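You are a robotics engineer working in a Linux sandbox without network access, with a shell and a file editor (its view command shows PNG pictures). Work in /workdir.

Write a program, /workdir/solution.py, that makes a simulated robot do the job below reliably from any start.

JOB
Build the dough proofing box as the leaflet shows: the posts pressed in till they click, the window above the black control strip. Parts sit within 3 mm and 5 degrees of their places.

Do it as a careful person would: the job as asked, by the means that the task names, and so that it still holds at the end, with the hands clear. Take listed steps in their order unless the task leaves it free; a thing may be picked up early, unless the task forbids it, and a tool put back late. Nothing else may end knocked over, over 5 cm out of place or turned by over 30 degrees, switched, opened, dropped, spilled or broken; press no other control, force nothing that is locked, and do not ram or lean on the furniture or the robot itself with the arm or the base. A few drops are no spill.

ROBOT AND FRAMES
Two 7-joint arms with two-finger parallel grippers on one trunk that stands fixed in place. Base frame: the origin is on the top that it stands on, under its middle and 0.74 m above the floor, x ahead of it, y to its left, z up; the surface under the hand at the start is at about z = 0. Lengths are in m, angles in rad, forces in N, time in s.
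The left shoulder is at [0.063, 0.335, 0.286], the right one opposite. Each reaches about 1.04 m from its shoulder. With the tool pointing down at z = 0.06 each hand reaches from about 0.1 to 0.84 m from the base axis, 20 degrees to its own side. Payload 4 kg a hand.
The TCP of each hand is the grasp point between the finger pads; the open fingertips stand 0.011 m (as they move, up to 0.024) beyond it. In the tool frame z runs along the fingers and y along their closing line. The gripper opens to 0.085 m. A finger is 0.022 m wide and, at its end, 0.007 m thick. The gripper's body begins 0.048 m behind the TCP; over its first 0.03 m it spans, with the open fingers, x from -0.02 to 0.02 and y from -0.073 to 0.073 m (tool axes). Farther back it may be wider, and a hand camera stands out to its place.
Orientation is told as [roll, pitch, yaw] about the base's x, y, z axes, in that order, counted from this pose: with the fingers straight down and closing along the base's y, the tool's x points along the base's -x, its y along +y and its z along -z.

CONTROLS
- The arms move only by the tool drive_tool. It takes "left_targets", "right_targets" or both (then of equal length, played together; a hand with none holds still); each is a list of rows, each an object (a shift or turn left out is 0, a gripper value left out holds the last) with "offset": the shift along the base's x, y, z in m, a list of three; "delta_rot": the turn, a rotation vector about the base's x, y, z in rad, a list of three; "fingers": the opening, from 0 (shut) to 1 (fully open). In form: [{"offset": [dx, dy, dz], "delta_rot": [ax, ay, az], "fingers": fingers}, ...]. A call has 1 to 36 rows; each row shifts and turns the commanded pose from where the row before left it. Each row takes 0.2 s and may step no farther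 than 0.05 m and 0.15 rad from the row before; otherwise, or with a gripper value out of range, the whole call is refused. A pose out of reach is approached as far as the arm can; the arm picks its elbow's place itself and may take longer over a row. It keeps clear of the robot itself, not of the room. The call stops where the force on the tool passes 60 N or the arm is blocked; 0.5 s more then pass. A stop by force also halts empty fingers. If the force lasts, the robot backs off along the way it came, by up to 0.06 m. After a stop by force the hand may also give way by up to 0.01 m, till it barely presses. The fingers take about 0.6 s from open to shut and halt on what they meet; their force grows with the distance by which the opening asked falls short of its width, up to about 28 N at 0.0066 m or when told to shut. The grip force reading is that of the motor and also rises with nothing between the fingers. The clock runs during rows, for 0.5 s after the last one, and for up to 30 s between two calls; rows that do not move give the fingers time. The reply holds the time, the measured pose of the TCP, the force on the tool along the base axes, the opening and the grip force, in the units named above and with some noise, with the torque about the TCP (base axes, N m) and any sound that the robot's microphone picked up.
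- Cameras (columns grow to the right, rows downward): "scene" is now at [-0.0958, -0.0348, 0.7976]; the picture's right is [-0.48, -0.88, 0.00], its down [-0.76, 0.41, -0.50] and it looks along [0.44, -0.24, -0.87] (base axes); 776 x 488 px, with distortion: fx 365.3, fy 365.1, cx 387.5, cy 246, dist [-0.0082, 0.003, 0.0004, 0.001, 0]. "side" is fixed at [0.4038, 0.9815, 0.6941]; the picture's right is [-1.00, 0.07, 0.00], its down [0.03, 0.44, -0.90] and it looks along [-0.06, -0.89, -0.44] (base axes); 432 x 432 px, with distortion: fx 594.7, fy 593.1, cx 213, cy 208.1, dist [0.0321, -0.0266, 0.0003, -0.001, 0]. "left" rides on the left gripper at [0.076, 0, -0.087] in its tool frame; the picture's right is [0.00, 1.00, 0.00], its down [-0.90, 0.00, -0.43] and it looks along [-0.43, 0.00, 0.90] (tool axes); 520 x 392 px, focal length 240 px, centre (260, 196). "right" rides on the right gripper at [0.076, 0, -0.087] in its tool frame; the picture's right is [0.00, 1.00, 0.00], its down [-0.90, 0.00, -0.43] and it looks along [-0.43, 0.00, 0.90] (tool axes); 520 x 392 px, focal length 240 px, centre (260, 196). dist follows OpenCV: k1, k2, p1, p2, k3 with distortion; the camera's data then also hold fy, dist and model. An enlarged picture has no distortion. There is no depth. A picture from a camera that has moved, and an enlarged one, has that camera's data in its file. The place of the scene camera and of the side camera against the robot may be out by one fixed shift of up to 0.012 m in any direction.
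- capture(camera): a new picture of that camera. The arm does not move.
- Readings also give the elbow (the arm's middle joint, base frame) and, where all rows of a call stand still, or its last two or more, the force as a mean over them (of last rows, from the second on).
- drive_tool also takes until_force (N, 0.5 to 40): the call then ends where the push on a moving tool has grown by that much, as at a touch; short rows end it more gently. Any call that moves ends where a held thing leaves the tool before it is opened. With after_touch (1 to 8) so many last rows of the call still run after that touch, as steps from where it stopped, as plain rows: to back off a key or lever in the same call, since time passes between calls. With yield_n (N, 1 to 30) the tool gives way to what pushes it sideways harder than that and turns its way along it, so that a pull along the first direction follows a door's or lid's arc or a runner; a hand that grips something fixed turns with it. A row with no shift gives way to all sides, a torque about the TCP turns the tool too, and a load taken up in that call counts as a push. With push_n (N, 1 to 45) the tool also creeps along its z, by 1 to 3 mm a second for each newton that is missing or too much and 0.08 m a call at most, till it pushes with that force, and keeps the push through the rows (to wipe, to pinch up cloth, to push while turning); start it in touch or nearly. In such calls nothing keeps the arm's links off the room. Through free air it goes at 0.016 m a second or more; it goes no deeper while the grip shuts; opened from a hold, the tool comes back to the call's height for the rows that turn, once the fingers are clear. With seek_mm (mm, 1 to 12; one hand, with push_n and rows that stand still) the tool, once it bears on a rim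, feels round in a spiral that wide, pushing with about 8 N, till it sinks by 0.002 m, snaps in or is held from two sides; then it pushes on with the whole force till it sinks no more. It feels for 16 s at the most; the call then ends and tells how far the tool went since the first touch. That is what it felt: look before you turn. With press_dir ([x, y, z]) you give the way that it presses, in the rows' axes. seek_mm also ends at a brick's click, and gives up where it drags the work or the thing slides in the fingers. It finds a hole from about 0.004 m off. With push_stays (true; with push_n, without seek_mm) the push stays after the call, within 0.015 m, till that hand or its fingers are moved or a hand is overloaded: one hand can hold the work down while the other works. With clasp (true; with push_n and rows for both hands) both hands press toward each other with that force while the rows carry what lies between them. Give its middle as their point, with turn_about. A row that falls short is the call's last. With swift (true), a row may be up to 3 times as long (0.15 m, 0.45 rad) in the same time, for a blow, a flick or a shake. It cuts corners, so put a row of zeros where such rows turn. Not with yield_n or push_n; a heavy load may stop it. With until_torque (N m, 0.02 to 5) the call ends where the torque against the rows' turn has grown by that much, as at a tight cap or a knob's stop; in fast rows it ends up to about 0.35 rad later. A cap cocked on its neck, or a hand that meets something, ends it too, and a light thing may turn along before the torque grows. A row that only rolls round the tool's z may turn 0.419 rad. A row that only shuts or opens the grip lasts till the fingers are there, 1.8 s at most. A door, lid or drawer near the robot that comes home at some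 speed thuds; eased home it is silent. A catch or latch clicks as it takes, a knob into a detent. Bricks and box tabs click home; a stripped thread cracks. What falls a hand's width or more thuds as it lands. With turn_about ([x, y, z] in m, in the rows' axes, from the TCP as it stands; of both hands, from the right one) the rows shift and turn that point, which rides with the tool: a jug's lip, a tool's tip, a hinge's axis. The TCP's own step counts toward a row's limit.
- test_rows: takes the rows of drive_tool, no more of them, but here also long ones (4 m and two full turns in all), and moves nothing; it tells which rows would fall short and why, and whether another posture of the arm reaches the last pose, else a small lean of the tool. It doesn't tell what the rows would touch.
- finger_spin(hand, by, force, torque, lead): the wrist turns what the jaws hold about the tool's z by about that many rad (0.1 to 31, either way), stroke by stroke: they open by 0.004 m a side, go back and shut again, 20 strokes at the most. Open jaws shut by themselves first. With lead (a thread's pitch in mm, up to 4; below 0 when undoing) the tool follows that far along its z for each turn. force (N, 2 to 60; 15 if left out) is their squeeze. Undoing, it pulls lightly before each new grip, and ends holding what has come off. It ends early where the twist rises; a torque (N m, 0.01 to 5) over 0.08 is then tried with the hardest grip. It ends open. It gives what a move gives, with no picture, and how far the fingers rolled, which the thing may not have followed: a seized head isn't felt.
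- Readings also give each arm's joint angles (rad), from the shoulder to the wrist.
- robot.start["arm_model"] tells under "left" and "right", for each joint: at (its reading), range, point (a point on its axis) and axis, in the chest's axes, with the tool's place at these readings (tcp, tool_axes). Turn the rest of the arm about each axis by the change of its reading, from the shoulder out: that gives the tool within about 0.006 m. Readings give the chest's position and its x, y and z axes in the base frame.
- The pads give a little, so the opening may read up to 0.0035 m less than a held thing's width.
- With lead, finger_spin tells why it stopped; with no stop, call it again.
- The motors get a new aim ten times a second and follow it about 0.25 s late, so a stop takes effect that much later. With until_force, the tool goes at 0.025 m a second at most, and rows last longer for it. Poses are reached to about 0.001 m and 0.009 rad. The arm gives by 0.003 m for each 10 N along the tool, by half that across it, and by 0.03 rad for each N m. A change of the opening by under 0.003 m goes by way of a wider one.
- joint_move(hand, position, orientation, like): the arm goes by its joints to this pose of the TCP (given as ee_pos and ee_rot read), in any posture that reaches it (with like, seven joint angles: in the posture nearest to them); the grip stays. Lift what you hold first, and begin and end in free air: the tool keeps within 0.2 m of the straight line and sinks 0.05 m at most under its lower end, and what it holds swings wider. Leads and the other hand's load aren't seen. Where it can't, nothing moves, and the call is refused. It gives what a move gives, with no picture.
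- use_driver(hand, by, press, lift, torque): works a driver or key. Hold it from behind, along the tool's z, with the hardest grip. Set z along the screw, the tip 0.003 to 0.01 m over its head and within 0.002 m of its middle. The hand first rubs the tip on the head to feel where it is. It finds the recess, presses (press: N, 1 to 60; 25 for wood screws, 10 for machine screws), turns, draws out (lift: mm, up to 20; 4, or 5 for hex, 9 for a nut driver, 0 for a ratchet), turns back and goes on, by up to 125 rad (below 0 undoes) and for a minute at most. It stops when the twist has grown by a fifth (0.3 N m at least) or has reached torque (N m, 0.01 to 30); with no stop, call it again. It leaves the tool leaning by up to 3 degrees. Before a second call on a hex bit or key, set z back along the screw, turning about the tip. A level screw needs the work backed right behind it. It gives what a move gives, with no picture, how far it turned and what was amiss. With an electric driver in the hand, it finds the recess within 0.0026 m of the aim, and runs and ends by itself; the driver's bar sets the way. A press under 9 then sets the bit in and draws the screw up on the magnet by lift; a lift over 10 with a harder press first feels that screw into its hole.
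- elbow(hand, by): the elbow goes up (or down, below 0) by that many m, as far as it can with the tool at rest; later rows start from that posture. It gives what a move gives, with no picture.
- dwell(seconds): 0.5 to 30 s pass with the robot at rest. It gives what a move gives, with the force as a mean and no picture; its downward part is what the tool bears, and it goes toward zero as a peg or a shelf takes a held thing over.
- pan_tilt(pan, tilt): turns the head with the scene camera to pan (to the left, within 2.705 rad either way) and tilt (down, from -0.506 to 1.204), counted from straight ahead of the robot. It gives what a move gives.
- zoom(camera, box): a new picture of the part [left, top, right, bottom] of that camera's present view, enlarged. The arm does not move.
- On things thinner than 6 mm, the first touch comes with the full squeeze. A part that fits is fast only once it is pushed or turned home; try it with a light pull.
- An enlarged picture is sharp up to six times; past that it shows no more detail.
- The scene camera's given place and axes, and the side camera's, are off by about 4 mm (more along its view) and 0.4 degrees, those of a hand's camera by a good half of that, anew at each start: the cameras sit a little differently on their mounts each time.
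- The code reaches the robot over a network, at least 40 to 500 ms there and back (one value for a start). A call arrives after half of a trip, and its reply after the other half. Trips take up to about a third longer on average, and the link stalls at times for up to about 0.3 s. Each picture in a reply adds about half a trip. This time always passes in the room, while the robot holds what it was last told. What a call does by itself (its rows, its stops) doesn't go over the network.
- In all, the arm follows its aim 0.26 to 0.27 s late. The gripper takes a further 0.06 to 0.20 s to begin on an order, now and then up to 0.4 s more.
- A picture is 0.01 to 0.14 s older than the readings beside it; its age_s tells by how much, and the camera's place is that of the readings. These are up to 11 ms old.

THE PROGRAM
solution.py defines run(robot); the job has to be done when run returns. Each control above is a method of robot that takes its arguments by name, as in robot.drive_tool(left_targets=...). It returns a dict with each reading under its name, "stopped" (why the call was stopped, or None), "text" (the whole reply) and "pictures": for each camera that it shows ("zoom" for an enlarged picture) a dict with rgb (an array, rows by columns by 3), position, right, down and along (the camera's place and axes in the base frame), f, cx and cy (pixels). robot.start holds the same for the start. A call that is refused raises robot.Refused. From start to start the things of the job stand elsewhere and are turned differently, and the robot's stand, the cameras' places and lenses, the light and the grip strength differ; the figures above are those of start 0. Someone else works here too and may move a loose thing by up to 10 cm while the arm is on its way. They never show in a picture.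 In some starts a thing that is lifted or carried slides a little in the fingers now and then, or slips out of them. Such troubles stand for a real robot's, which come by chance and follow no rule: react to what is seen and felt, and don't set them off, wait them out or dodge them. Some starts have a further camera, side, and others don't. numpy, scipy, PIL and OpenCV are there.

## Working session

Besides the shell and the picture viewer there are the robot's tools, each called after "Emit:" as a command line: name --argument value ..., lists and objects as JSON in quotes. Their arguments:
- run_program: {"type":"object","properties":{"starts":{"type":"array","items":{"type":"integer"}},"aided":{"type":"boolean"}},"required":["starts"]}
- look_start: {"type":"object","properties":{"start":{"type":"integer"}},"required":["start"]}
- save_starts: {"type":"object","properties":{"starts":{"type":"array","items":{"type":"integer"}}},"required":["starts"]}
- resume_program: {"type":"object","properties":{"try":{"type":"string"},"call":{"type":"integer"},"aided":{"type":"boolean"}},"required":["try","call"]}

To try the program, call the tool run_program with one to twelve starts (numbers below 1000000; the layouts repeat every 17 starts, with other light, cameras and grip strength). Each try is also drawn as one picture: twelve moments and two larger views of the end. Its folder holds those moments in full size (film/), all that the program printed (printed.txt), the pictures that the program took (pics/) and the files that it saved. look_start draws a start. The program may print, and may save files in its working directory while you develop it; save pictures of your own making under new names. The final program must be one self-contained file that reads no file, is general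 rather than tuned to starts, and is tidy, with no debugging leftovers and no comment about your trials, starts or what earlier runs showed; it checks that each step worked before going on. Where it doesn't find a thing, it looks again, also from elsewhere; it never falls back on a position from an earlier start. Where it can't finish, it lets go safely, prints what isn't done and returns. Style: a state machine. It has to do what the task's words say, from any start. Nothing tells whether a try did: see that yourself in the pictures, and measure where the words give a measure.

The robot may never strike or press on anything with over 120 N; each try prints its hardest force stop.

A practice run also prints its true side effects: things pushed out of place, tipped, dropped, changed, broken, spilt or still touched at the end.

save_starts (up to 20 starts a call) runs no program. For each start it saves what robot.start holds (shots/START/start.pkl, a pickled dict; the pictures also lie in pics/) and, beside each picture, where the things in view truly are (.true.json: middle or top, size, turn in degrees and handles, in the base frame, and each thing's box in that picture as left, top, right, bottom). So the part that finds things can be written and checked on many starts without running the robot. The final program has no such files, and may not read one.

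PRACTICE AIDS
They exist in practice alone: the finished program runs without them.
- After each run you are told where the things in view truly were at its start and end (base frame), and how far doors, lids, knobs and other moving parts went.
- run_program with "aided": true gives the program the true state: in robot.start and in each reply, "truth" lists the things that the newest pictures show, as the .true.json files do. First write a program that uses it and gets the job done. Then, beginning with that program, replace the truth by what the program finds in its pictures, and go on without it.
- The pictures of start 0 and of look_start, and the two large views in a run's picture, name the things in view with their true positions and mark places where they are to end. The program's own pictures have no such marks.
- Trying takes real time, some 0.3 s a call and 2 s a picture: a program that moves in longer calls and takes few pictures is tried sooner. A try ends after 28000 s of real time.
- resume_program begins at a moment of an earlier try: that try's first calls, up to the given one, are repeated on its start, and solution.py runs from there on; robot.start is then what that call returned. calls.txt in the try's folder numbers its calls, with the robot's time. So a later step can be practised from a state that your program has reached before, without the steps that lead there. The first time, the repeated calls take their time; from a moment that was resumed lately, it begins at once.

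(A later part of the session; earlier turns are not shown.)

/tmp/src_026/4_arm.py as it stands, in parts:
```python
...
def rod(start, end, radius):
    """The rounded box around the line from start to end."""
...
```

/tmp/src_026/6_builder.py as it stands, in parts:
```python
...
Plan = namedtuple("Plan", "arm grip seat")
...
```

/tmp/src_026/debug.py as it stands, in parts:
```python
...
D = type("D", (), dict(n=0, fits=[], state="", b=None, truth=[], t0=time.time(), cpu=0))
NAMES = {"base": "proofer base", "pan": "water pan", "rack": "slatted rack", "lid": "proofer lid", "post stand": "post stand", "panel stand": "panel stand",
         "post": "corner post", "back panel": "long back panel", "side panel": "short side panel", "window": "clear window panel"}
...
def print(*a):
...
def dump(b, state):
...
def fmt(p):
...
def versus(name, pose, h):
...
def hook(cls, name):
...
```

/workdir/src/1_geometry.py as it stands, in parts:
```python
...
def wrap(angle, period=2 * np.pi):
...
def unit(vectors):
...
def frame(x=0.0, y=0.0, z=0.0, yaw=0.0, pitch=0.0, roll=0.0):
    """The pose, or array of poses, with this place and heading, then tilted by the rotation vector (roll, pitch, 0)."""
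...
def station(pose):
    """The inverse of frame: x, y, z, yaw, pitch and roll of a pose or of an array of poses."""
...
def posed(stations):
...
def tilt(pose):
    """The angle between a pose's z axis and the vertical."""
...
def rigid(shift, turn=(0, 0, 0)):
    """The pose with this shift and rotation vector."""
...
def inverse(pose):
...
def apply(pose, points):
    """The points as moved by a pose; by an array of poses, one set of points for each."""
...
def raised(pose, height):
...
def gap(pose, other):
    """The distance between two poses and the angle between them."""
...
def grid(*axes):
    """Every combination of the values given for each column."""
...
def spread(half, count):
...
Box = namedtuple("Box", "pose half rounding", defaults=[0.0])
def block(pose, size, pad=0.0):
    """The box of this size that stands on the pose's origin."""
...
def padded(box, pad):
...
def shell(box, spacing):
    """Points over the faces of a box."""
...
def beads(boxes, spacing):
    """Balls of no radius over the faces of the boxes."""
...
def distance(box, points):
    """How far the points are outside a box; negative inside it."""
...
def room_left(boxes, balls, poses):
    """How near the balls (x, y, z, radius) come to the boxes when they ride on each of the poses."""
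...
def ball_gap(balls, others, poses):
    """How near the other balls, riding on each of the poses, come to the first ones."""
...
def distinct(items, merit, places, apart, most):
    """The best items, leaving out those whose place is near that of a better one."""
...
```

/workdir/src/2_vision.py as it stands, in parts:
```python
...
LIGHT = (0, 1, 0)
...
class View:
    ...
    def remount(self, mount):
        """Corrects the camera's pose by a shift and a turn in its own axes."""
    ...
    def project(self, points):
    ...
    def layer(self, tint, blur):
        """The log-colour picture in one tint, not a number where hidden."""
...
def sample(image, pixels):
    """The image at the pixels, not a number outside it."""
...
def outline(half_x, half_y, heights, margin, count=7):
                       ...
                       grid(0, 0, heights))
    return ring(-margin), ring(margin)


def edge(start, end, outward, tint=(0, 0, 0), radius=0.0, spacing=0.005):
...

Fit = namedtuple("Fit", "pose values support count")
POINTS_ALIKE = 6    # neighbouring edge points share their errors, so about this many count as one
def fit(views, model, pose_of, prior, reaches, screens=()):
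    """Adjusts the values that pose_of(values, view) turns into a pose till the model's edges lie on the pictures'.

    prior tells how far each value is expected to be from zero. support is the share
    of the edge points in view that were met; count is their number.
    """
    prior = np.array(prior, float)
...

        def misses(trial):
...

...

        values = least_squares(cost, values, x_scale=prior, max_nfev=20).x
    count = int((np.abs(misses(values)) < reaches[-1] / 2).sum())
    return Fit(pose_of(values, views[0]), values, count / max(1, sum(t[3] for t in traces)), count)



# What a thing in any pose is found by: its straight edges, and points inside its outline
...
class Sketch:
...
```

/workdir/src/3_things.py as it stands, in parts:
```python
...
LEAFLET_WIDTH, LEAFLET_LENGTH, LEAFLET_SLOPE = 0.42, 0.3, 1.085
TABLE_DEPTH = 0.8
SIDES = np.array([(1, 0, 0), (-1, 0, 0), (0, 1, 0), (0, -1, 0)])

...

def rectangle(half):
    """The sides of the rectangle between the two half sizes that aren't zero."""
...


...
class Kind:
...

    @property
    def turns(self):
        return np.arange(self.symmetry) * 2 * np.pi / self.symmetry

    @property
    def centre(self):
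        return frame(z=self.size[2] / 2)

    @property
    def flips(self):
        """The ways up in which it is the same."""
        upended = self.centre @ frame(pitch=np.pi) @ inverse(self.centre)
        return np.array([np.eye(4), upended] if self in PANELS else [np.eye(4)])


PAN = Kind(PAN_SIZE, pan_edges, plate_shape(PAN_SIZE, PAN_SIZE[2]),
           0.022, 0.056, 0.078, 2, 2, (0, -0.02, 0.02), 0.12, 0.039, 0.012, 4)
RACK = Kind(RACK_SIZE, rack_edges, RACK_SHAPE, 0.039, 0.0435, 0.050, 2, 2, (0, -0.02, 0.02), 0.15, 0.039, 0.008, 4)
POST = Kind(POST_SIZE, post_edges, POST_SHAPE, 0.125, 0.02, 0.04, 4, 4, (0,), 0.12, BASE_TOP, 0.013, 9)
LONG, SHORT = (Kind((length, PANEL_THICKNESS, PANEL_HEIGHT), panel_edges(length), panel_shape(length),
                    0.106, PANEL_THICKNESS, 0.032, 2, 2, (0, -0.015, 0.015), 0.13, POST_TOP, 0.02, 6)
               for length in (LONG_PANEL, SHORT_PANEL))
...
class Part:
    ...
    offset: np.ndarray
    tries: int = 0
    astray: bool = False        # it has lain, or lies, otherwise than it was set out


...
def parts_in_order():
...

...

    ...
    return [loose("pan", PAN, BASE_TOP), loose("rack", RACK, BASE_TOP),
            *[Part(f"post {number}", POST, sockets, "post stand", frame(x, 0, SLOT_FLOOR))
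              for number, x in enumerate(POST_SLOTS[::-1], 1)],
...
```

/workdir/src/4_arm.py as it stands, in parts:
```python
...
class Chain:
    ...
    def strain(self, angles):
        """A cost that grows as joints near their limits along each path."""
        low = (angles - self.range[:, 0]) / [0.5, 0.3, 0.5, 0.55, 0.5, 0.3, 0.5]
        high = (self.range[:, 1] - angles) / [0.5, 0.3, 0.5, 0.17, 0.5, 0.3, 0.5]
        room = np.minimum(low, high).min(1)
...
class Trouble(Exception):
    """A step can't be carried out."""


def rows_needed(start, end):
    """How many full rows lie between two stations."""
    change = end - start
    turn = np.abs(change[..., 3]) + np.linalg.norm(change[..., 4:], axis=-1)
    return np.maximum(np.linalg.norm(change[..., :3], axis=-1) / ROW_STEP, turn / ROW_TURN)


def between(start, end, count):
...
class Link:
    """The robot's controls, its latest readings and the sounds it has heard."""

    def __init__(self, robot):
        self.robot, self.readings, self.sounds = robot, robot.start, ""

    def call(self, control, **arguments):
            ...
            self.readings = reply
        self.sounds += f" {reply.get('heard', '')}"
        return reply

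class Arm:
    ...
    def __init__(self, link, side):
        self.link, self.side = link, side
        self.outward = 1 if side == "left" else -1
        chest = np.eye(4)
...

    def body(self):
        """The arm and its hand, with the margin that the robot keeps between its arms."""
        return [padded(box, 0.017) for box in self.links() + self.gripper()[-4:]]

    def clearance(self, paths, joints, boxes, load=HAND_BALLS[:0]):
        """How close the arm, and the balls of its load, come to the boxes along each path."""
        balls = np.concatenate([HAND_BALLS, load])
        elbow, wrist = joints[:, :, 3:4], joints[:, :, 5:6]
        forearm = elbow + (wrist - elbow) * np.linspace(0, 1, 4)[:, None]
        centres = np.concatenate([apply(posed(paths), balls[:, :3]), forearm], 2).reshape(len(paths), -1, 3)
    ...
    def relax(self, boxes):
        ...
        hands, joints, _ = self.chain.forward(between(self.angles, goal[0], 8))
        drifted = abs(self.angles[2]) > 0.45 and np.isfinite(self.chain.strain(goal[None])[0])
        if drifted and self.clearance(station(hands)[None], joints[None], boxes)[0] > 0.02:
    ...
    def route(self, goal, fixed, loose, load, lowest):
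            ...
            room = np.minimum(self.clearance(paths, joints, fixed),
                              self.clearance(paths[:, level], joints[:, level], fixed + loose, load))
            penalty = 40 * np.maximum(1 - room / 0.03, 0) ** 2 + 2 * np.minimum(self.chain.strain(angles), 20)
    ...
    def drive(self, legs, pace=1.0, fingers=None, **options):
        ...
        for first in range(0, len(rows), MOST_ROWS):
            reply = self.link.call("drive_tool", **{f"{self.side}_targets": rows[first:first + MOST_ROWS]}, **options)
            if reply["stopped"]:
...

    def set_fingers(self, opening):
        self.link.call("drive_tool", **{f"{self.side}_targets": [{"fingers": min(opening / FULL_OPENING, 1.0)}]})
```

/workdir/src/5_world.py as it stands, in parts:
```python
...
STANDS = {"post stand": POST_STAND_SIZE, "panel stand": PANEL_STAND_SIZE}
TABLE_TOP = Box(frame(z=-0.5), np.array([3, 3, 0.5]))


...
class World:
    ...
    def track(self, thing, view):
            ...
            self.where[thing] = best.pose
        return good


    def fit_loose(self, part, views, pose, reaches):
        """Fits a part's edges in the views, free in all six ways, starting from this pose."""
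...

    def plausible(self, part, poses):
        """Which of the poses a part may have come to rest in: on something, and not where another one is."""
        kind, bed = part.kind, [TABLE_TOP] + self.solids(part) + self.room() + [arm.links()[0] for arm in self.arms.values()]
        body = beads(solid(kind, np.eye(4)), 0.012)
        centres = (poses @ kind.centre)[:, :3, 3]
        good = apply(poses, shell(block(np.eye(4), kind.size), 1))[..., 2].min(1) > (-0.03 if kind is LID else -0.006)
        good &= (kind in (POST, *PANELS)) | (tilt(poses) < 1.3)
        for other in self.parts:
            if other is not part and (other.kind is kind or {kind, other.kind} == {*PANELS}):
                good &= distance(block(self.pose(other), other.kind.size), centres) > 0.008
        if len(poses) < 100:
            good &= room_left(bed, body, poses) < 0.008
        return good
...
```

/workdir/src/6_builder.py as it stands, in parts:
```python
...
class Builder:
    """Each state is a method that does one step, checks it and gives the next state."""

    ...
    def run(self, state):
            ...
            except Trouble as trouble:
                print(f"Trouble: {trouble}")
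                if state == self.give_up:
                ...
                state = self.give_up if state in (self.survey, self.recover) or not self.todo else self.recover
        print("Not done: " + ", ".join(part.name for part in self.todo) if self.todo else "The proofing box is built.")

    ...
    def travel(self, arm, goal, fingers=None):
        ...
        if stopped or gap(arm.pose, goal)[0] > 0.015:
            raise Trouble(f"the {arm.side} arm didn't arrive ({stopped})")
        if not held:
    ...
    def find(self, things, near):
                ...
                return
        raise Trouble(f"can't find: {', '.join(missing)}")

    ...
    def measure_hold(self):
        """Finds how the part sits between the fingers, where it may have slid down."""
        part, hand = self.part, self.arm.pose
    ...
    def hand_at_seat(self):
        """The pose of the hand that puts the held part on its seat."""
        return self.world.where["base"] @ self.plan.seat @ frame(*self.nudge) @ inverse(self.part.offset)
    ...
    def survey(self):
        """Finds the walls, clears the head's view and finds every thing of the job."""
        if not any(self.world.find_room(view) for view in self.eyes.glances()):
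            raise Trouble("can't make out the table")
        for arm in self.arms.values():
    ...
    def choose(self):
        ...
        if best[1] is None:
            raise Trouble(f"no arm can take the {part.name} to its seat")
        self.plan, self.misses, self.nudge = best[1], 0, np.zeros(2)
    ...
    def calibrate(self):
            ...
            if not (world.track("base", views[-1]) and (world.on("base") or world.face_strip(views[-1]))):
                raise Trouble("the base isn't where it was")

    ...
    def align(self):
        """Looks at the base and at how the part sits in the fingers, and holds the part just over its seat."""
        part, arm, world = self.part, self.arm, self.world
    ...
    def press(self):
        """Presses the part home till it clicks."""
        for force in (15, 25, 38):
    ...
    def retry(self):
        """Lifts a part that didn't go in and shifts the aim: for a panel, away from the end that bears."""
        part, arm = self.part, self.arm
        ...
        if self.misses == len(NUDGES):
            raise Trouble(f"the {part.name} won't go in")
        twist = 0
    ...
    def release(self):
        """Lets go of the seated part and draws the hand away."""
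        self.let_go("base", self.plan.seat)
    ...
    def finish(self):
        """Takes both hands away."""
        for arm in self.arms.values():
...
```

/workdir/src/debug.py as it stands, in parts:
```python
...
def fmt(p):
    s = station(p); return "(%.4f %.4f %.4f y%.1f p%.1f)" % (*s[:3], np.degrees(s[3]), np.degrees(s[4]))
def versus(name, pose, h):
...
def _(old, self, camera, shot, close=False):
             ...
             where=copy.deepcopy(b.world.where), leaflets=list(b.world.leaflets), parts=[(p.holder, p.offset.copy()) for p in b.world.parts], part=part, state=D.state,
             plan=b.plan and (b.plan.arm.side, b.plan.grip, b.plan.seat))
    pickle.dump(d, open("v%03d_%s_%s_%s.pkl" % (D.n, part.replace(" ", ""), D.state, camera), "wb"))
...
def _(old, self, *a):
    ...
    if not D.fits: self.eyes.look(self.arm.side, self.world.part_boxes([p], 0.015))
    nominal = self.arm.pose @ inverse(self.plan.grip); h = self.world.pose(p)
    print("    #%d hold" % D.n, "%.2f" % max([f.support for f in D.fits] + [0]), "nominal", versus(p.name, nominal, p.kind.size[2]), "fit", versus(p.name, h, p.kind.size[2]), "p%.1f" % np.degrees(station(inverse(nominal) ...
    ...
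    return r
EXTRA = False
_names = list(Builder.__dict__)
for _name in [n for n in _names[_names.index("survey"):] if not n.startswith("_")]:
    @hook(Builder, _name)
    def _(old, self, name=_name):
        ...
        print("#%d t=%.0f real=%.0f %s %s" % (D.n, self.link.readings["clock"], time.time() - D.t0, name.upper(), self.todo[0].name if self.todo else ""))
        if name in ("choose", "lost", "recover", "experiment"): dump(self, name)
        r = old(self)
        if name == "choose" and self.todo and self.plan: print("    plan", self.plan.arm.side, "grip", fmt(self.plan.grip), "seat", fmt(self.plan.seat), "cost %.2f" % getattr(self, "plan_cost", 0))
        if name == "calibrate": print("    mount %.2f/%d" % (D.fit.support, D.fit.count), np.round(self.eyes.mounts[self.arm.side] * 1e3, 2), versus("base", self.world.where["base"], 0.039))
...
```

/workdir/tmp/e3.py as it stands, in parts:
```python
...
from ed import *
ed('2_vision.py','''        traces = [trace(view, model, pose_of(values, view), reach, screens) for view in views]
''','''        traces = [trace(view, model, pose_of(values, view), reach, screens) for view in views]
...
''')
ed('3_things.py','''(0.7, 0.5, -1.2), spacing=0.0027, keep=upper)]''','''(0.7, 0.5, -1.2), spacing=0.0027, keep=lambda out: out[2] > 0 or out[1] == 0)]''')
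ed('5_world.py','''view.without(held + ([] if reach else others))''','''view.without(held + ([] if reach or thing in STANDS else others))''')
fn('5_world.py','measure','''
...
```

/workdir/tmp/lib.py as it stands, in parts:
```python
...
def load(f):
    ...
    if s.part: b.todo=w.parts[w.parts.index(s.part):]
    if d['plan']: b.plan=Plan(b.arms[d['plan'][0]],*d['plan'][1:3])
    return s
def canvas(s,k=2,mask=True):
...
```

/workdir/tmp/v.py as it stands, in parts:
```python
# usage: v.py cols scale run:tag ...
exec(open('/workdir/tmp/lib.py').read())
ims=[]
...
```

```bash
cd /workdir; cp -r src /tmp/src_026b; git mv 2>/dev/null; mv src/6_builder.py /tmp/old_builder.py
cat > tmp/e1.py <<'EOF'
exec(open('/workdir/tmp/ed.py').read())
ed('4_arm.py',
'''        low = (angles - self.range[:, 0]) / [0.5, 0.3, 0.5, 0.55, 0.5, 0.3, 0.5]
''','''        low = (angles - np.maximum(self.range[:, 0], [-9, -9, -9, -9, -9, 0.15, -9])) / [0.5, 0.3, 0.5, 0.55, 0.5, 0.3, 0.5]
''',
'"""A cost that grows as joints near their limits along each path."""','"""A cost that grows as joints near their limits, or the wrist straightens, along each path."""',
'''    """A step can't be carried out."""
''','''    """A step can't be carried out."""


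class Dropped(Trouble):
    """The part has left the fingers."""


class Stuck(Trouble):
    """The job can't go on."""
''',
'''        self.link, self.side = link, side
''','''        self.link, self.side, self.other = link, side, None
''',
'''        drifted = abs(self.angles[2]) > 0.45 and''','''        drifted = np.abs(self.angles - goal[0])[[2, 4]].max() > 0.45 and''',
'''self.clearance(paths[:, level], joints[:, level], fixed + loose, load))''','''self.clearance(paths[:, level], joints[:, level], fixed + loose, np.vstack([HAND_BALLS, load])))''',
'''    def set_fingers(self, opening):
''','''    def touch(self, shift, force):
        """Moves slowly by this shift at most, till the hand meets something. Tells whether it did."""
        return bool(self.move(frame(*shift) @ self.pose, pace=0.05, until_force=force))

    def load(self):
        """The mean force and the torque on the hand at rest."""
        self.link.call("dwell", seconds=0.5)
        return np.array([self.reading("mean force"), self.reading("torque")])

    def set_fingers(self, opening):
''')
fn('4_arm.py','body','''
    def body(self):
        """The arm and its hand, with the margin that the robot keeps between its arms."""
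        return [padded(box, 0.017) for box in self.links() + self.gripper()[-4:]]

    def body_at(self, pose):
        """The arm and its shut hand, as they would stand at this pose."""
        return self.chain.boxes(self.chain.upright(station(pose)[None])[0]) + hand_boxes(pose, 0)[-4:]
''')
fn('4_arm.py','clearance','''
    def clearance(self, paths, joints, boxes, balls=HAND_BALLS):
        """How close the forearm, and the balls that ride on the hand, come to the boxes along each path."""
        elbow, wrist = joints[:, :, 3:4], joints[:, :, 5:6]
        forearm = elbow + (wrist - elbow) * np.linspace(0, 1, 4)[:, None]
        centres = np.concatenate([apply(posed(paths), balls[:, :3]), forearm], 2).reshape(len(paths), -1, 3)
        radii = np.tile(np.concatenate([balls[:, 3], [0.06, 0.05, 0.05, 0.055]]), paths.shape[1])
        return np.min([(distance(box, centres) - radii).min(1) for box in boxes], 0)
''')
fn('4_arm.py','rate','''
    def rate(self, stations, boxes, rise=0.0, things=()):
        """The cost of coming down on each station from that far above; infinite where the arm can't.

        Hand and forearm keep clear of the boxes, the forearm of the things too.
        """
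        high = stations + [0, 0, rise, 0, 0, 0]
        paths = np.concatenate([high[:, None], between(high, stations, 4)], 1)
        angles, joints, miss = self.chain.follow(self.chain.upright(high), paths)
        room = np.minimum(self.clearance(paths, joints, boxes),
                          self.clearance(paths[:, -1:], joints[:, -1:], [TABLE_TOP, *things], HAND_BALLS[:0]))
        cost = self.chain.strain(angles) + 6 * np.maximum(1 - room / 0.04, 0) ** 2 + 0.1 * angles[:, -1, 6] ** 2
        return np.where((miss > 0.003) | (room < 0), np.inf, cost)
''')
ed('5_world.py','''TABLE_TOP = Box(frame(z=-0.5), np.array([3, 3, 0.5]))
''','')
ed('3_things.py','''TABLE_DEPTH = 0.8
''','''TABLE_DEPTH, TABLE_TOP = 0.8, Box(frame(z=-0.5), np.array([3, 3, 0.5]))
''',
'''    @property
    def flips(self):
        """The ways up in which it is the same."""
        upended = self.centre @ frame(pitch=np.pi) @ inverse(self.centre)
        return np.array([np.eye(4), upended] if self in PANELS else [np.eye(4)])
''','''    @property
    def upended(self):
        return self.centre @ frame(pitch=np.pi) @ inverse(self.centre)

    @property
    def flips(self):
        """The ways up in which it is the same."""
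        return np.array([np.eye(4), self.upended] if self in PANELS else [np.eye(4)])

    @property
    def clicks(self):
        return self is POST or self in PANELS

    def laid_flat(self, pose):
        """The nearest pose in which it lies on the table with its thinnest way up."""
        middle = pose @ self.centre
        axis = np.argmax((np.abs(middle[2, :3]) + 1) * np.isclose(self.size, min(self.size)))
        up = middle[:3, axis] * np.copysign(1, middle[2, axis])
        turn = unit(np.cross(up, (0, 0, 1))) * np.arccos(min(up[2], 1))
        return rigid((*middle[:2, 3], min(self.size) / 2), turn) @ frame(*-middle[:3, 3]) @ pose
''',
'''    tries: int = 0
    astray: bool = False        # it has lain, or lies, otherwise than it was set out
''','''    grip: np.ndarray = None     # the pose in its frame at which a hand took it
    astray: bool = False        # it has lain, or lies, otherwise than it was set out
''')
fn('3_things.py','rectangle','''+
def groove_contrast(views, pose):
    """How plainly the views show grooves near the top of a post in this pose."""
    patch = grid(spread(0.006, 7), POST_SIZE[1] / 2, POST_SIZE[2] - np.linspace(0.004, POST_FOOT - 0.005, 5))
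    contrasts = []
    for view in views:
        image = view.layer(LIGHT, 0)
        for face in pose @ frame(yaw=POST.turns):
            points = apply(face, patch)
            if unit(view.eye - points.mean(0)) @ face[:3, 1] > 0.3:
                contrasts.append(np.ptp(sample(image, view.project(points)).reshape(7, 5).mean(1)))
    return np.median([contrast for contrast in contrasts if np.isfinite(contrast)] or [0])
''')
ed('2_vision.py','''Fit = namedtuple("Fit", "pose values support count")''','''Fit = namedtuple("Fit", "pose values support count seen")''',
'''    count = int((np.abs(misses(values)) < reaches[-1] / 2).sum())
    return Fit(pose_of(values, views[0]), values, count / max(1, sum(t[3] for t in traces)), count)


''','''    count, seen = int((np.abs(misses(values)) < reaches[-1] / 2).sum()), sum(visible for *_, visible in traces)
    return Fit(pose_of(values, views[0]), values, count / max(1, seen), count, seen)

''',
'''    prior tells how far each value is expected to be from zero. support is the share
    of the edge points in view that were met; count is their number.
''','''    prior tells how far each value is expected to be from zero. Of the edge points that
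    were seen, count were met; support is their share.
''')
ed('5_world.py','''        return good


    def fit_loose''','''        return good

    def fit_loose''')
fn('5_world.py','plausible','''
    def plausible(self, part, poses):
        """Which of the poses a part may have come to rest in: over the table, and not where another one is."""
        kind = part.kind
        centres = (poses @ kind.centre)[:, :3, 3]
        good = apply(poses, shell(block(np.eye(4), kind.size), 1))[..., 2].min(1) > (-0.03 if kind is LID else -0.006)
        good &= kind.clicks | (tilt(poses) < 1.3)
        for other in self.parts:
            if other is not part and (other.kind is kind or {kind, other.kind} == {*PANELS}):
                good &= distance(block(self.pose(other), other.kind.size), centres) > 0.008
        return good
''')
fn('5_world.py','spot','''
    def spot(self, part, views):
        """Searches the views for a part in any pose. Gives the likeliest poses, best first."""
        kind, last = part.kind, self.pose(part)
        sketches = [Sketch(view, self.solids(part), kind.shape) for view in views]
        poses = hunches(sketches, kind.shape)
        poses = poses[self.plausible(part, poses)]
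        poses = distinct(poses, likeness(sketches, kind.shape, poses, 0.004), (poses @ kind.centre)[:, :3, 3], 0.008, 8)
        sunk = [raised(last, height - last[2, 3]) for height in (SLOT_FLOOR, part.seats[0][2, 3])]
        fits = [self.fit_loose(part, views, pose, (0.006, 0.003, 0.0015)) for pose in (*poses, *sunk)]
        poses, support = (np.array([getattr(result, name) for result in fits]) for name in ("pose", "support"))
        beds = [TABLE_TOP, *self.solids(part), *self.room(), *[arm.links()[0] for arm in self.arms.values()]]
        resting = np.abs(room_left(beds, beads(solid(kind, np.eye(4)), 0.012), poses) + 0.006) < 0.014
        merit = likeness(sketches, kind.shape, poses, 0.002) * support * resting * self.plausible(part, poses)
        self.merits = np.sort(merit)[::-1]
        good = merit > max(0.08, 0.6 * merit.max())
        return distinct(poses[good], merit[good], (poses[good] @ kind.centre)[:, :3, 3], 0.02, 3)

    def confirm(self, part, views, pose):
        """Fits a part in enlarged views, and notes its pose if they bear it out."""
        kind = part.kind
        if kind is POST:
            pose = self.fit_loose(part, views, pose, (0.004, 0.002)).pose
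            pose = max((pose, pose @ kind.upended), key=lambda pose: groove_contrast(views, pose))
        result = self.fit_loose(part, views, pose, (0.004, 0.002, 0.001))
        good = result.support > 0.55 and result.count > 100
        if good:
            self.set_loose(part, result.pose)
        return good

    def set_loose(self, part, pose):
        """Notes that a part lies by itself in this pose."""
        flat = part.kind.laid_flat(pose)
        shift, turn = gap(pose @ part.kind.centre, flat @ part.kind.centre)
        level = shift < 0.0025 and turn < 0.05
        self.where[part.name] = flat if level else pose
        part.holder, part.offset, part.astray = part.name, np.eye(4), part.kind.clicks or not level

    def free_seats(self, part):
        """The poses in the base's frame in which the part may end."""
        taken = [other.offset for other in self.on("base") if other.kind is part.kind and other is not part]
        return np.array([seat @ frame(yaw=turn) for seat in part.seats for turn in part.kind.turns
                         if all(gap(seat, other)[0] > 0.02 for other in taken)])

    def seat_under(self, part):
        """The free seat on which a loose part sits, or None."""
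        poses = inverse(self.where["base"]) @ self.pose(part) @ part.kind.flips
        return next((seat for seat in self.free_seats(part) for pose in poses if np.less(gap(seat, pose), (0.003, 0.07)).all()), None)
''')
EOF
python3 tmp/e1.py
cat > src/6_planner.py <<'EOF'


# ---------------------------------------------------------------- planning

# A plan's grip is the hand's pose in the part's frame, once that has been turned by its flip.
Fetch = namedtuple("Fetch", "cost arm flip grip")
Meeting = namedtuple("Meeting", "cost arm flip grip giver_pose")
Raising = namedtuple("Raising", "cost arm grip hinge backstop")
Drag = namedtuple("Drag", "cost arm start shift")
NO_PLAN = Fetch(np.inf, None, None, None)
HAND_OVER = 12      # what it costs to pass a part to the other hand
HANDS_APART = 0.012
BACK_OFF = 0.055    # how far behind a slanting grip the hand comes down
# As a flat panel is tipped up: its slope, and how far the fingers that lift it lean back.
TIPPING = np.array([(0, 0), (0.08, 0), (0.25, 0), (0.45, 0), (0.65, 0.1), (0.85, 0.2), (1, 0.3), (1.15, 0.45), (1.33, 0.72)])


def cheapest(plans):
    return min([NO_PLAN, *plans], key=lambda plan: plan.cost)


def least(costs):
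    """The lowest cost and its index along each axis."""
    return costs.min(), *np.unravel_index(np.argmin(costs), costs.shape)


def end_on(kind):
    """What turns a grip on a panel's top into one on its end."""
    return kind.centre @ frame(pitch=np.pi / 2) @ frame(z=kind.size[0] / 2 - PANEL_HEIGHT)


def grips_on(kind, freedom):
    """Poses of the hand in a part's frame, and how awkward each is. Freedom 0 gives the plain ones, 2 all."""
    yaws = np.arange(kind.headings) * 2 * np.pi / kind.headings
    if freedom == 2 and kind is POST:
        height, yaw, lean, back = grid((0.125, 0.11, 0.09, 0.065, 0.04, 0.015), yaws, spread(2.4, 19),
                                       (0, 0.008, 0.016, 0.02, 0.024, 0.028)).T
        grips = frame(0, 0, height, yaw, lean) @ frame(z=back)
        awkward = 25 * (kind.grip_height - height) + 150 * back
    else:
        offsets = (0, kind.offsets, kind.offsets + (-0.03, 0.03, -0.045, 0.045) * (kind in PANELS))[freedom]
        offset, yaw, lean = grid(offsets, yaws, (0, spread(0.45, 7), spread(0.9, 7))[freedom]).T
        grips = frame(offset, 0, kind.grip_height + 0.008 * np.abs(lean), yaw, lean)
        awkward = 40 * np.abs(offset) + 0.5 * np.abs(np.sin(yaw)) * (kind is POST)
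    awkward = awkward + 4 * np.abs(lean) + 3 * np.maximum(np.sin(lean), 0)
    if freedom == 2 and kind in PANELS:
        grips, awkward = np.concatenate([grips, end_on(kind) @ grips]), np.tile(awkward, 2)
    clear = room_left(solid(kind, np.eye(4)), PALM_BALLS, grips) > 0.003
    return grips[clear], awkward[clear]


def grip_balls(kind):
    """Balls that enclose a hand as it comes up to a part and shuts on it."""
    return np.concatenate([hand_balls(kind.gape), hand_balls(kind.width), PALM_BALLS + [0, 0, BACK_OFF, 0]])


def hands_apart(kind, grips, others):
    """Whether a second hand has room, at each of the other grips, beside one at each of the first."""
    balls = hand_balls(kind.width), hand_balls(kind.gape)
    return np.array([ball_gap(*balls, inverse(grip) @ others) > HANDS_APART for grip in grips])


def fingertip(point, lean, heading):
    """The pose of a shut hand, its wrist leaning toward y, whose fingertips have their edge toward -y at the point."""
    return rigid(point, (-lean, 0, 0)) @ frame(0, 0.006, finger_length(0), heading)


class Hinge(namedtuple("Hinge", "pose width heading")):
    """The edge that a flat panel is tipped up about: its frame has y toward the edge that is lifted."""

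    def lifter(self, slope, lean, beyond=0.0):
        """The pose of the hand whose shut fingers press on the lifted edge."""
        return self.pose @ fingertip(apply(frame(roll=slope), (0, self.width + beyond, 0.0005)), lean, self.heading)

    def catcher(self):
        """The pose of the hand that grips the lifted edge."""
        return self.pose @ frame(roll=1.2) @ frame(y=self.width - 0.0085, roll=-np.pi / 2) @ frame(yaw=self.heading)

    def backstops(self):
        """Poses of the hand whose shut fingers keep the panel from sliding."""
        return np.array([self.pose @ frame(0, -0.014, 0, turn) @ fingertip((0, 0, 0), -lean, heading)
                         for turn, lean, heading in grid(spread(0.6, 3), (0.5, 0.65, 0.8), (0, np.pi))])


class Planner:
    """Weighs the ways to do a step by what they ask of the arms. A way that is shut costs infinity."""

    def __init__(self, world, eyes):
        self.world, self.eyes, self.arms = world, eyes, list(world.arms.values())
        self.at_rest = {}       # each arm's boxes when it is parked
        self.parked = set()
        self.failed = []        # arms and the poses at which they have failed with this part

    def bounds(self, arm):
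        """What an arm has to keep clear of while the other one is parked."""
        return self.world.room() + arm.links()[:1] + self.at_rest[arm.other.side]

    def handicap(self, arm):
        return 0.7 * (arm.side in self.parked) + 5 * (arm.side not in self.eyes.calibrated)

    def effort(self, arm, part, poses, balls, rise, bounds=None):
        """What it costs an arm to come down to each pose, with these balls clear of all but the part."""
        hands, solids = poses.reshape(-1, 4, 4), self.world.solids(part)
        cost = np.full(len(hands), np.inf)
        live = np.flatnonzero((tilt(hands) < 1.75) & (room_left([TABLE_TOP], balls, hands) > -0.001))
        free = room_left(solids + [TABLE_TOP], balls, hands[live])
        live, free = live[free > -0.001], free[free > -0.001]
        if len(live):
            cost[live] = 3 * np.maximum(1 - free / 0.003, 0) + arm.rate(station(hands[live]), bounds or self.bounds(arm), rise, solids)
        for other, pose in self.failed:
            apart = np.linalg.norm((hands - pose)[:, :3] * [1.5, 1.5, 1.5, 25], axis=(1, 2))
            cost += (other is arm) * (0.5 + 3 * np.exp(-apart ** 2))
        return cost.reshape(poses.shape[:-2])

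    def parking(self, arm):
        """The pose of a hand out to its own side, high over the table."""
        swing, radius = grid(np.linspace(-0.2, 1.3, 7), (0.27, 0.34)).T
        azimuth = arm.outward * swing
        poses = frame(*arm.shoulder, 0.36, azimuth) @ frame(radius)
        walls = [padded(box, 0.03) for box in self.world.room()[:2]]
        return poses[np.argmin(arm.rate(station(poses), walls) - swing)]

    def vantage(self, arm, point, height, heading=None):
        """The cost and the pose of the hand that best shows a point from this height."""
        yaw, pitch = grid(np.arange(-np.pi, np.pi, np.pi / 8), (0, -0.25, -0.5)).T
        turns = frame(yaw=yaw, pitch=pitch)[:, :3, :3]
        sight = turns @ [-0.2, 0, -1]
        eyes = point + sight * (height / sight[:, 2:])
        stations = np.column_stack([eyes - turns @ CAMERA, yaw, pitch, 0 * yaw])
        turn = np.abs(wrap(yaw - (station(arm.pose)[3] if heading is None else heading)))
        cost = arm.rate(stations, self.bounds(arm)) + turn * (0.3 if heading is None else 2) - pitch
        return cost.min(), frame(*stations[np.argmin(cost)])

    def tour(self, arm, point, height):
        """The poses, as far as the arm reaches them, from which it sees a point from five sides."""
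        azimuth = np.arctan2(*(point[:2] - arm.shoulder)[::-1])
        sides = np.array([(-1.2, -1, 0), (-0.6, 0, -1), (0, 0, 0), (0.6, 0, 1), (1.2, 1, 0)]) * [1, height / 4, height / 4]
        stops = [self.vantage(arm, apply(frame(*point, azimuth), (ahead, aside, 0)), height, azimuth + turn)
                 for turn, ahead, aside in sides[::-1 if wrap(station(arm.pose)[3] - azimuth) > 0 else 1]]
        return [pose for cost, pose in stops if np.isfinite(cost)]

    def viewer(self, point, height):
        """The arm that is best placed to look at a point."""
        return min(self.arms, key=lambda arm: min(self.vantage(arm, point, height)[0], 99) + self.handicap(arm)
                   + 5 * len(self.world.on(arm.side)) + 8 * np.linalg.norm(arm.shoulder - point[:2]))

    def seatings(self, arm, part, grips):
        """What it costs an arm to set the part on each free seat with each grip."""
        kind, seats = part.kind, self.world.where["base"] @ self.world.free_seats(part)
        return self.effort(arm, part, seats[:, None] @ grips, grip_balls(kind), min(kind.rise, 0.16) - 0.02)

    def onward(self, arm, part, grips):
        """What it costs to bring a part, held by each of the grips, to a seat: by this hand or by way of the other."""
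        cost = self.seatings(arm, part, grips).min(0)
        if part.kind.clicks and part.astray:
            plain, awkward = grips_on(part.kind, 1)
            taking = self.seatings(arm.other, part, plain).min(0) + awkward
            takers = part.kind.flips[:, None] @ plain[np.argsort(taking)[:4]]
            at_once = hands_apart(part.kind, grips, takers).any((1, 2))
            cost = np.minimum(cost, HAND_OVER + np.minimum(np.where(at_once, taking.min(), np.inf), 2 * HAND_OVER))
        return cost

    def fetch(self, part, pose):
        """The best way to grip a part in this pose."""
        kind, best = part.kind, NO_PLAN
        for freedom in range(3):
            grips, awkward = grips_on(kind, freedom)
            for arm in self.arms:
                picks = self.effort(arm, part, pose @ kind.flips[:, None] @ grips, grip_balls(kind), kind.rise)
                live = np.isfinite(picks).any(0)
                if live.any():
                    cost, flip, grip = least(picks[:, live] + awkward[live] + self.onward(arm, part, grips[live]))
                    best = cheapest([best, Fetch(cost + self.handicap(arm), arm, kind.flips[flip], grips[live][grip])])
            if best.cost < (3.5, 12, 0)[freedom]:
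                break
        return best

    def raising(self, part, pose):
        """The best way to tip up a panel that lies flat: one hand stops an edge, the other lifts the opposite one."""
        kind, shut, plans = part.kind, hand_balls(0), []
        top = frame(z=kind.grip_height)
        for (turn, width, grip), arm in itertools.product(
                [(np.pi / 2, PANEL_HEIGHT, top), (0, kind.size[0], end_on(kind) @ top)], self.arms):
            onward = self.onward(arm, part, grip[None])[0]
            for side, heading in grid((0, np.pi), (0, np.pi)):
                yaw = np.arctan2(pose[1, 0], pose[0, 0]) + turn + side - np.pi / 2
                hinge = Hinge(frame(*(pose @ kind.centre)[:2, 3], 0, yaw) @ frame(y=-width / 2), width, heading)
                lifts = raised(np.array([hinge.lifter(0, 0, 0.01), *[hinge.lifter(*step) for step in TIPPING[4::2]],
                                         hinge.catcher()]), 0.004)
                backstops = raised(hinge.backstops(), 0.004)
                stops = self.effort(arm.other, part, backstops, shut, 0.1, self.world.room() + arm.other.links()[:1])
                for index in np.argsort(stops)[:3]:
                    if np.isfinite(stops[index]) and self.world.on_table(np.array([backstops[index], lifts[0]])[:, :3, 3]).all():
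                        bounds = self.world.room() + arm.links()[:1] + arm.other.body_at(backstops[index])
                        efforts = self.effort(arm, part, lifts, shut, 0.06, bounds)
                        cost = 5 + onward + stops[index] + efforts.mean() + efforts.max()
                        plans.append(Raising(cost, arm, grip, hinge, raised(backstops[index], -0.004)))
        return cheapest(plans)

    def take(self, part, pose):
        """The best way to get a part in this pose into a hand."""
        flat = part.kind in PANELS and gap(pose, part.kind.laid_flat(pose))[0] < 1e-4
        return self.raising(part, pose) if flat else self.fetch(part, pose)

    def meeting(self, part):
        """The best way to pass a held part to the other hand."""
        kind, giver = part.kind, self.world.arms[part.holder]
        taker, plans = giver.other, []
        grips, awkward = grips_on(kind, 2)
        apart = hands_apart(kind, part.grip[None], kind.flips[:, None] @ grips)[0]
        live = np.argsort(np.where(apart.any(0), awkward, np.inf))[:150]
        costs = np.where(apart[:, live], awkward[live] + self.onward(taker, part, grips[live]), np.inf)
        x, y, z, turn, spin = grid((0.32, 0.42, 0.52), spread(0.12, 3), (0.36, 0.42), spread(0.5, 3), np.arange(12) * np.pi / 6).T
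        lines = frame(x, y, z, turn, roll=-giver.outward * np.pi / 2) @ frame(yaw=spin)
        for flip, index in zip(*np.unravel_index(np.argsort(costs, axis=None)[:8], costs.shape)):
            hands = np.array([part.grip, kind.flips[flip] @ grips[live[index]]])
            poses = lines @ inverse(rod(*apply(hands[::-1], [(0, 0, 0.12)])[:, 0], 0).pose)
            cost = costs[flip, index] + 10 * z + 40 * np.maximum(0.22 - apply(poses, shell(block(np.eye(4), kind.size), 1))[..., 2].min(1), 0)
            for arm, hand in zip((giver, taker), hands):
                bounds = self.world.room() + self.world.loose() + [arm.links()[0], arm.other.links()[0]]
                cost += self.effort(arm, part, poses @ hand, grip_balls(kind), 0.03, bounds)
            plans.append(Meeting(cost.min(), taker, kind.flips[flip], grips[live[index]], poses[np.argmin(cost)] @ part.grip))
        return cheapest(plans)

    def drag(self, part):
        """The best way to slide a part that can't be taken to where it can."""
        kind, world = part.kind, self.world
        pose = world.pose(part)
        flat, boxes = kind.laid_flat(pose), world.loose(part) + world.room() + [arm.links()[0] for arm in self.arms]
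        shifts = grid(spread(0.24, 13), spread(0.24, 13), 0)
        footprint = shell(block(pose, kind.size), 0.025) * [1, 1, 0] + [0, 0, 0.006]
        trail = footprint + np.linspace(0, 1, 9)[:, None, None, None] * shifts[:, None]
        room = np.min([distance(box, trail) for box in boxes], 0)
        overlap = (room < 0).sum(2)
        clear = (overlap <= overlap[0]).all(0) & world.on_table(trail[-1]).all(1) & (np.linalg.norm(shifts, axis=1) > 0.03)
        off_middle = np.linalg.norm(trail[-1].mean(1)[:, :2] - (0.4, 0), axis=1)
        merit = 5 * np.minimum(room[-1].min(1), 0.1) - off_middle - 0.5 * np.linalg.norm(shifts, axis=1) - 0.02 * overlap[-1]
        point = apply(pose @ kind.centre, {LID: (0.06, 0, -0.008), RACK: (0, SLATS[2], 0.015)}.get(kind, (0, 0, 0)))
        starts = frame(*point, *grid(np.arange(8) * np.pi / 4, spread(0.4, 3)).T) @ frame(z=finger_length(0) + 0.008)
        plans = []
        for shift in distinct(shifts[clear], merit[clear], shifts[clear], 0.05, 8):
            gain = min(self.take(part, frame(*shift) @ flat).cost, 50 + len(plans))
            for arm in self.arms:
                ends = frame(*np.outer((0, 0.5, 1), shift).T)[:, None] @ starts
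                cost, index = least(self.effort(arm, part, ends, hand_balls(0), 0.06).max(0) + 4 * tilt(starts))
                plans.append(Drag(8 + cost + gain + 10 * np.linalg.norm(shift), arm, starts[index], shift))
        return cheapest(plans)

    def clearing(self, arm, part):
        """The pose of the hand that sets its part down where the table is clear."""
        places = self.world.table_places(0.06, np.arange(4) * np.pi / 2)
        room = np.min([distance(box, places[:, :3]) for box in self.world.loose() + self.bounds(arm)], 0)
        poses = frame(*places.T) @ part.grip
        cost = self.effort(arm, part, poses, grip_balls(part.kind), 0.1) - 100 * np.minimum(room, 0.15)
        return poses[np.argmin(cost + 10 * np.linalg.norm(places[:, :2] - (0.4, 0), axis=1))]
EOF
cat > src/7_builder.py <<'EOF'


# ---------------------------------------------------------------- the state machine

LIGHT_TOUCH, FIRM_TOUCH = 3.0, 7.0
HOVER = 0.006
MOST_TRIES = 14
NUDGES = np.array([(0, 0), (0, 0), (1, 0), (-1, 0), (0, 1), (0, -1)]) * 0.002


class Builder:
    """Each state is a method that does one step, checks it and gives the next state."""

    def __init__(self, robot):
        self.link = Link(robot)
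        self.arms = {side: Arm(self.link, side) for side in ("left", "right")}
        self.arms["left"].other, self.arms["right"].other = self.arms["right"], self.arms["left"]
        self.eyes = Eyes(self.link, self.arms)
        self.world = World(self.arms)
        self.planner = Planner(self.world, self.eyes)
        self.todo = list(self.world.parts)
        self.plan, self.place, self.aim = NO_PLAN, None, None
        self.tries, self.misses, self.nudge = 0, 0, np.zeros(2)

    def run(self, state):
        while state:
            try:
                state = state()
            except Trouble as trouble:
                print(f"Trouble: {trouble}")
                if state in (self.give_up, self.finish):
                    state = self.finish if state == self.give_up else None
                elif isinstance(trouble, Stuck) or state == self.survey:
                    state = self.give_up
                else:
                    state = self.lost if isinstance(trouble, Dropped) else self.recover
        print("Not done: " + ", ".join(part.name for part in self.todo) if self.todo else "The proofing box is built.")

    @property
    def part(self):
        return self.todo[0]

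    @property
    def arm(self):
        return self.arms.get(self.part.holder, self.plan.arm)

    def spend_try(self):
        self.tries += 1
        if self.tries > MOST_TRIES:
            raise Stuck(f"too many tries with the {self.part.name}")

    # ------------------------------------------------------------ moving

    def travel(self, arm, goal, fingers=None, alone=True):
        """Takes a hand, and what it holds, to a pose by a clear way; if alone, once the other one is parked."""
        world = self.world
        if alone:
            self.park(arm.other)
        self.planner.parked.discard(arm.side)
        self.aim = (arm, goal)
        held = world.on(arm.side)
        load = beads([block(part.offset, part.kind.size) for part in held], 0.04)
        lowest = 0.065 - (load[:, :3] @ goal[2, :3]).min() if held else 0.2
        fixed = world.room() + arm.links()[:1] + arm.other.body() + world.part_boxes(world.on(arm.other.side))
        loose = world.loose() + [TABLE_TOP]
        if not held:
            arm.relax(fixed + loose)
        stopped = arm.drive(arm.route(station(goal), fixed, loose, load, lowest), pace=0.8 if held else 1.0, fingers=fingers)
        if held:
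            self.check_hold()
        if stopped or gap(arm.pose, goal)[0] > 0.015:
            raise Trouble(f"the {arm.side} arm didn't arrive ({stopped})")
        if not held:
            arm.relax(fixed + loose)

    def park(self, arm):
        if arm.side not in self.planner.parked:
            self.travel(arm, self.planner.parking(arm), alone=False)
            self.planner.parked.add(arm.side)
            self.planner.at_rest[arm.side] = arm.body()

    def holds(self, arm):
        """Whether the fingers stand as far apart as the part is thick."""
        width = self.part.kind.width
        return abs(arm.reading("opening") - width) < min(0.006, 0.6 * width)

    def check_hold(self):
        if not self.holds(self.arm):
            raise Dropped(f"the {self.part.name} has left the fingers")

    def close_on(self, arm, grip):
        """Brings the open fingers to this grip on the part and shuts them. Backs off if they don't hold it."""
        target, ready = self.world.pose(self.part) @ grip, arm.pose
        self.aim = (arm, target)
        arm.move(target, until_force=FIRM_TOUCH)
        if gap(arm.pose, target)[0] < 0.004:
            arm.settle(target)
            arm.set_fingers(0)
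            if self.holds(arm):
                return True
            arm.set_fingers(self.part.kind.gape)
        arm.move(ready, pace=0.5)
        self.planner.failed.append(self.aim)
        return False

    def take_over(self, arm, grip, target):
        """Notes that a hand holds the part. Its fingers centre the part, but leave any miss along them."""
        x, _, z, _, pitch, _ = station(inverse(arm.pose) @ target)
        self.world.where.pop(self.part.name, None)
        self.part.holder, self.part.offset, self.part.grip = arm.side, frame(x, 0, z, 0, pitch) @ inverse(grip), grip

    def draw_back(self, arm, rise):
        """Draws the fingers off what they were around, then lifts the hand."""
        clear = arm.pose @ frame(z=0.04)
        arm.drive([station(clear), station(raised(clear, rise))], pace=0.7)

    # ------------------------------------------------------------ looking

    def lookout_points(self, near):
        """Points all over the table, nearest to this one first."""
        points = apply(self.world.where["table"], grid((-0.55, -0.27), np.arange(0.25, 1.3, 0.33), 0))
        return sorted(points, key=lambda point: np.linalg.norm(point - near))

    def lookouts(self, near):
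        """Views of the table: by the head, then by the hands."""
        yield self.eyes.look("scene")
        for point in self.lookout_points(near):
            arm = self.planner.viewer(point, 0.46)
            cost, pose = self.planner.vantage(arm, point, 0.46)
            if np.isfinite(cost):
                self.travel(arm, pose)
                yield self.eyes.look(arm.side)

    def find(self, things, near):
        """Searches the table for things that stand as they were set out. Gives those that it doesn't find."""
        for view in self.lookouts(near):
            things = [thing for thing in things if not self.world.find(thing, view)]
            if not things:
                break
        return things

    def look_around(self, arm, point, height, boxes=()):
        """Views of a point from several sides, enlarged on the boxes if any are given."""
        views = []
        for pose in self.planner.tour(arm, point, height):
            self.travel(arm, pose, FULL_OPENING)
            self.link.call("dwell", seconds=0.5)
            views.append(self.eyes.look(arm.side, boxes))
        return views

    def calibrate_on(self, arm, thing):
        """Looks at a thing from several sides, to find both it and how this hand's camera sits on its mount."""
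        world = self.world
        views = self.look_around(arm, world.where[thing][:3, 3] + [0, 0, BASE_TOP], 0.3, world.boxes(thing, 0.03))
        if len(views) < 4 or sum(world.track(thing, view) for view in views) < 3:
            return False
        if thing == "base" and not any([world.face_strip(view) for view in views]):
            return False

        def mounted(values, view):
            view.remount(values[3:])
            return world.where[thing] @ frame(values[0], values[1], 0, values[2])

        result = fit(views, world.looks(thing)[3], mounted, [0.01, 0.01, 0.1] + [0.003] * 3 + [0.005] * 3,
                     (0.012, 0.008, 0.004, 0.002, 0.001), world.screens(thing))
        if result.support > 0.8:
            world.where[thing], self.eyes.mounts[arm.side] = result.pose, result.values[3:]
            self.eyes.calibrated.add(arm.side)
        return result.support > 0.8

    def measure_hold(self):
        """Finds how the part sits between the fingers, where it may have slid down."""
        part, hand = self.part, self.arm.pose
        if part.kind in PANELS:
            return
        pose = self.world.pose(part)
        view = self.eyes.look(self.arm.side, [block(raised(pose, -drop), part.kind.size, 0.012) for drop in (0, 0.02)], True)
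        prior = (0.003, 0.0003, 0.003, 1e-5, 0.04) if part.astray else (0.001, 0.0003, 0.002, 1e-5, 0.005)
        prior = np.maximum(prior, (0, 0, 0, 0.05 * (part.kind is LID), 0))
        fits = [fit([view], part.kind.edges, lambda v, _: frame(z=-drop) @ hand @ frame(*v) @ part.offset,
                    prior, (0.003, 0.0015, 0.0008)) for drop in np.arange(-0.004, 0.03, 0.004)]
        result = max(fits, key=lambda result: result.support - 6 * gap(result.pose, pose)[0])
        if result.support > 0.7:
            part.offset = inverse(hand) @ result.pose

    def hand_at_seat(self):
        """The pose of the hand that puts the held part on its seat."""
        return self.world.where["base"] @ self.place @ frame(*self.nudge) @ inverse(self.part.offset)

    def height_over_seat(self):
        return self.world.pose(self.part)[2, 3] - self.place[2, 3]

    # ------------------------------------------------------------ states: getting ready

    def survey(self):
        """Finds the walls, clears the head's view and finds every thing of the job."""
        if not any(self.world.find_room(view) for view in self.eyes.glances()):
            raise Stuck("can't make out the table")
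        for arm in self.arms.values():
            self.park(arm)
        self.world.find_room(self.eyes.look("scene"))
        missing = self.find(["base", *STANDS, "lid", "rack", "pan"], apply(self.world.where["table"], (-0.5, 0.2, 0)))
        if missing:
            raise Stuck(f"can't find: {', '.join(missing)}")
        return self.calibrate

    def calibrate(self):
        """Calibrates each hand's camera on the base or, where it can't, on another thing."""
        for arm in self.arms.values():
            for thing in ("base", "lid", "post stand"):
                if arm.side not in self.eyes.calibrated:
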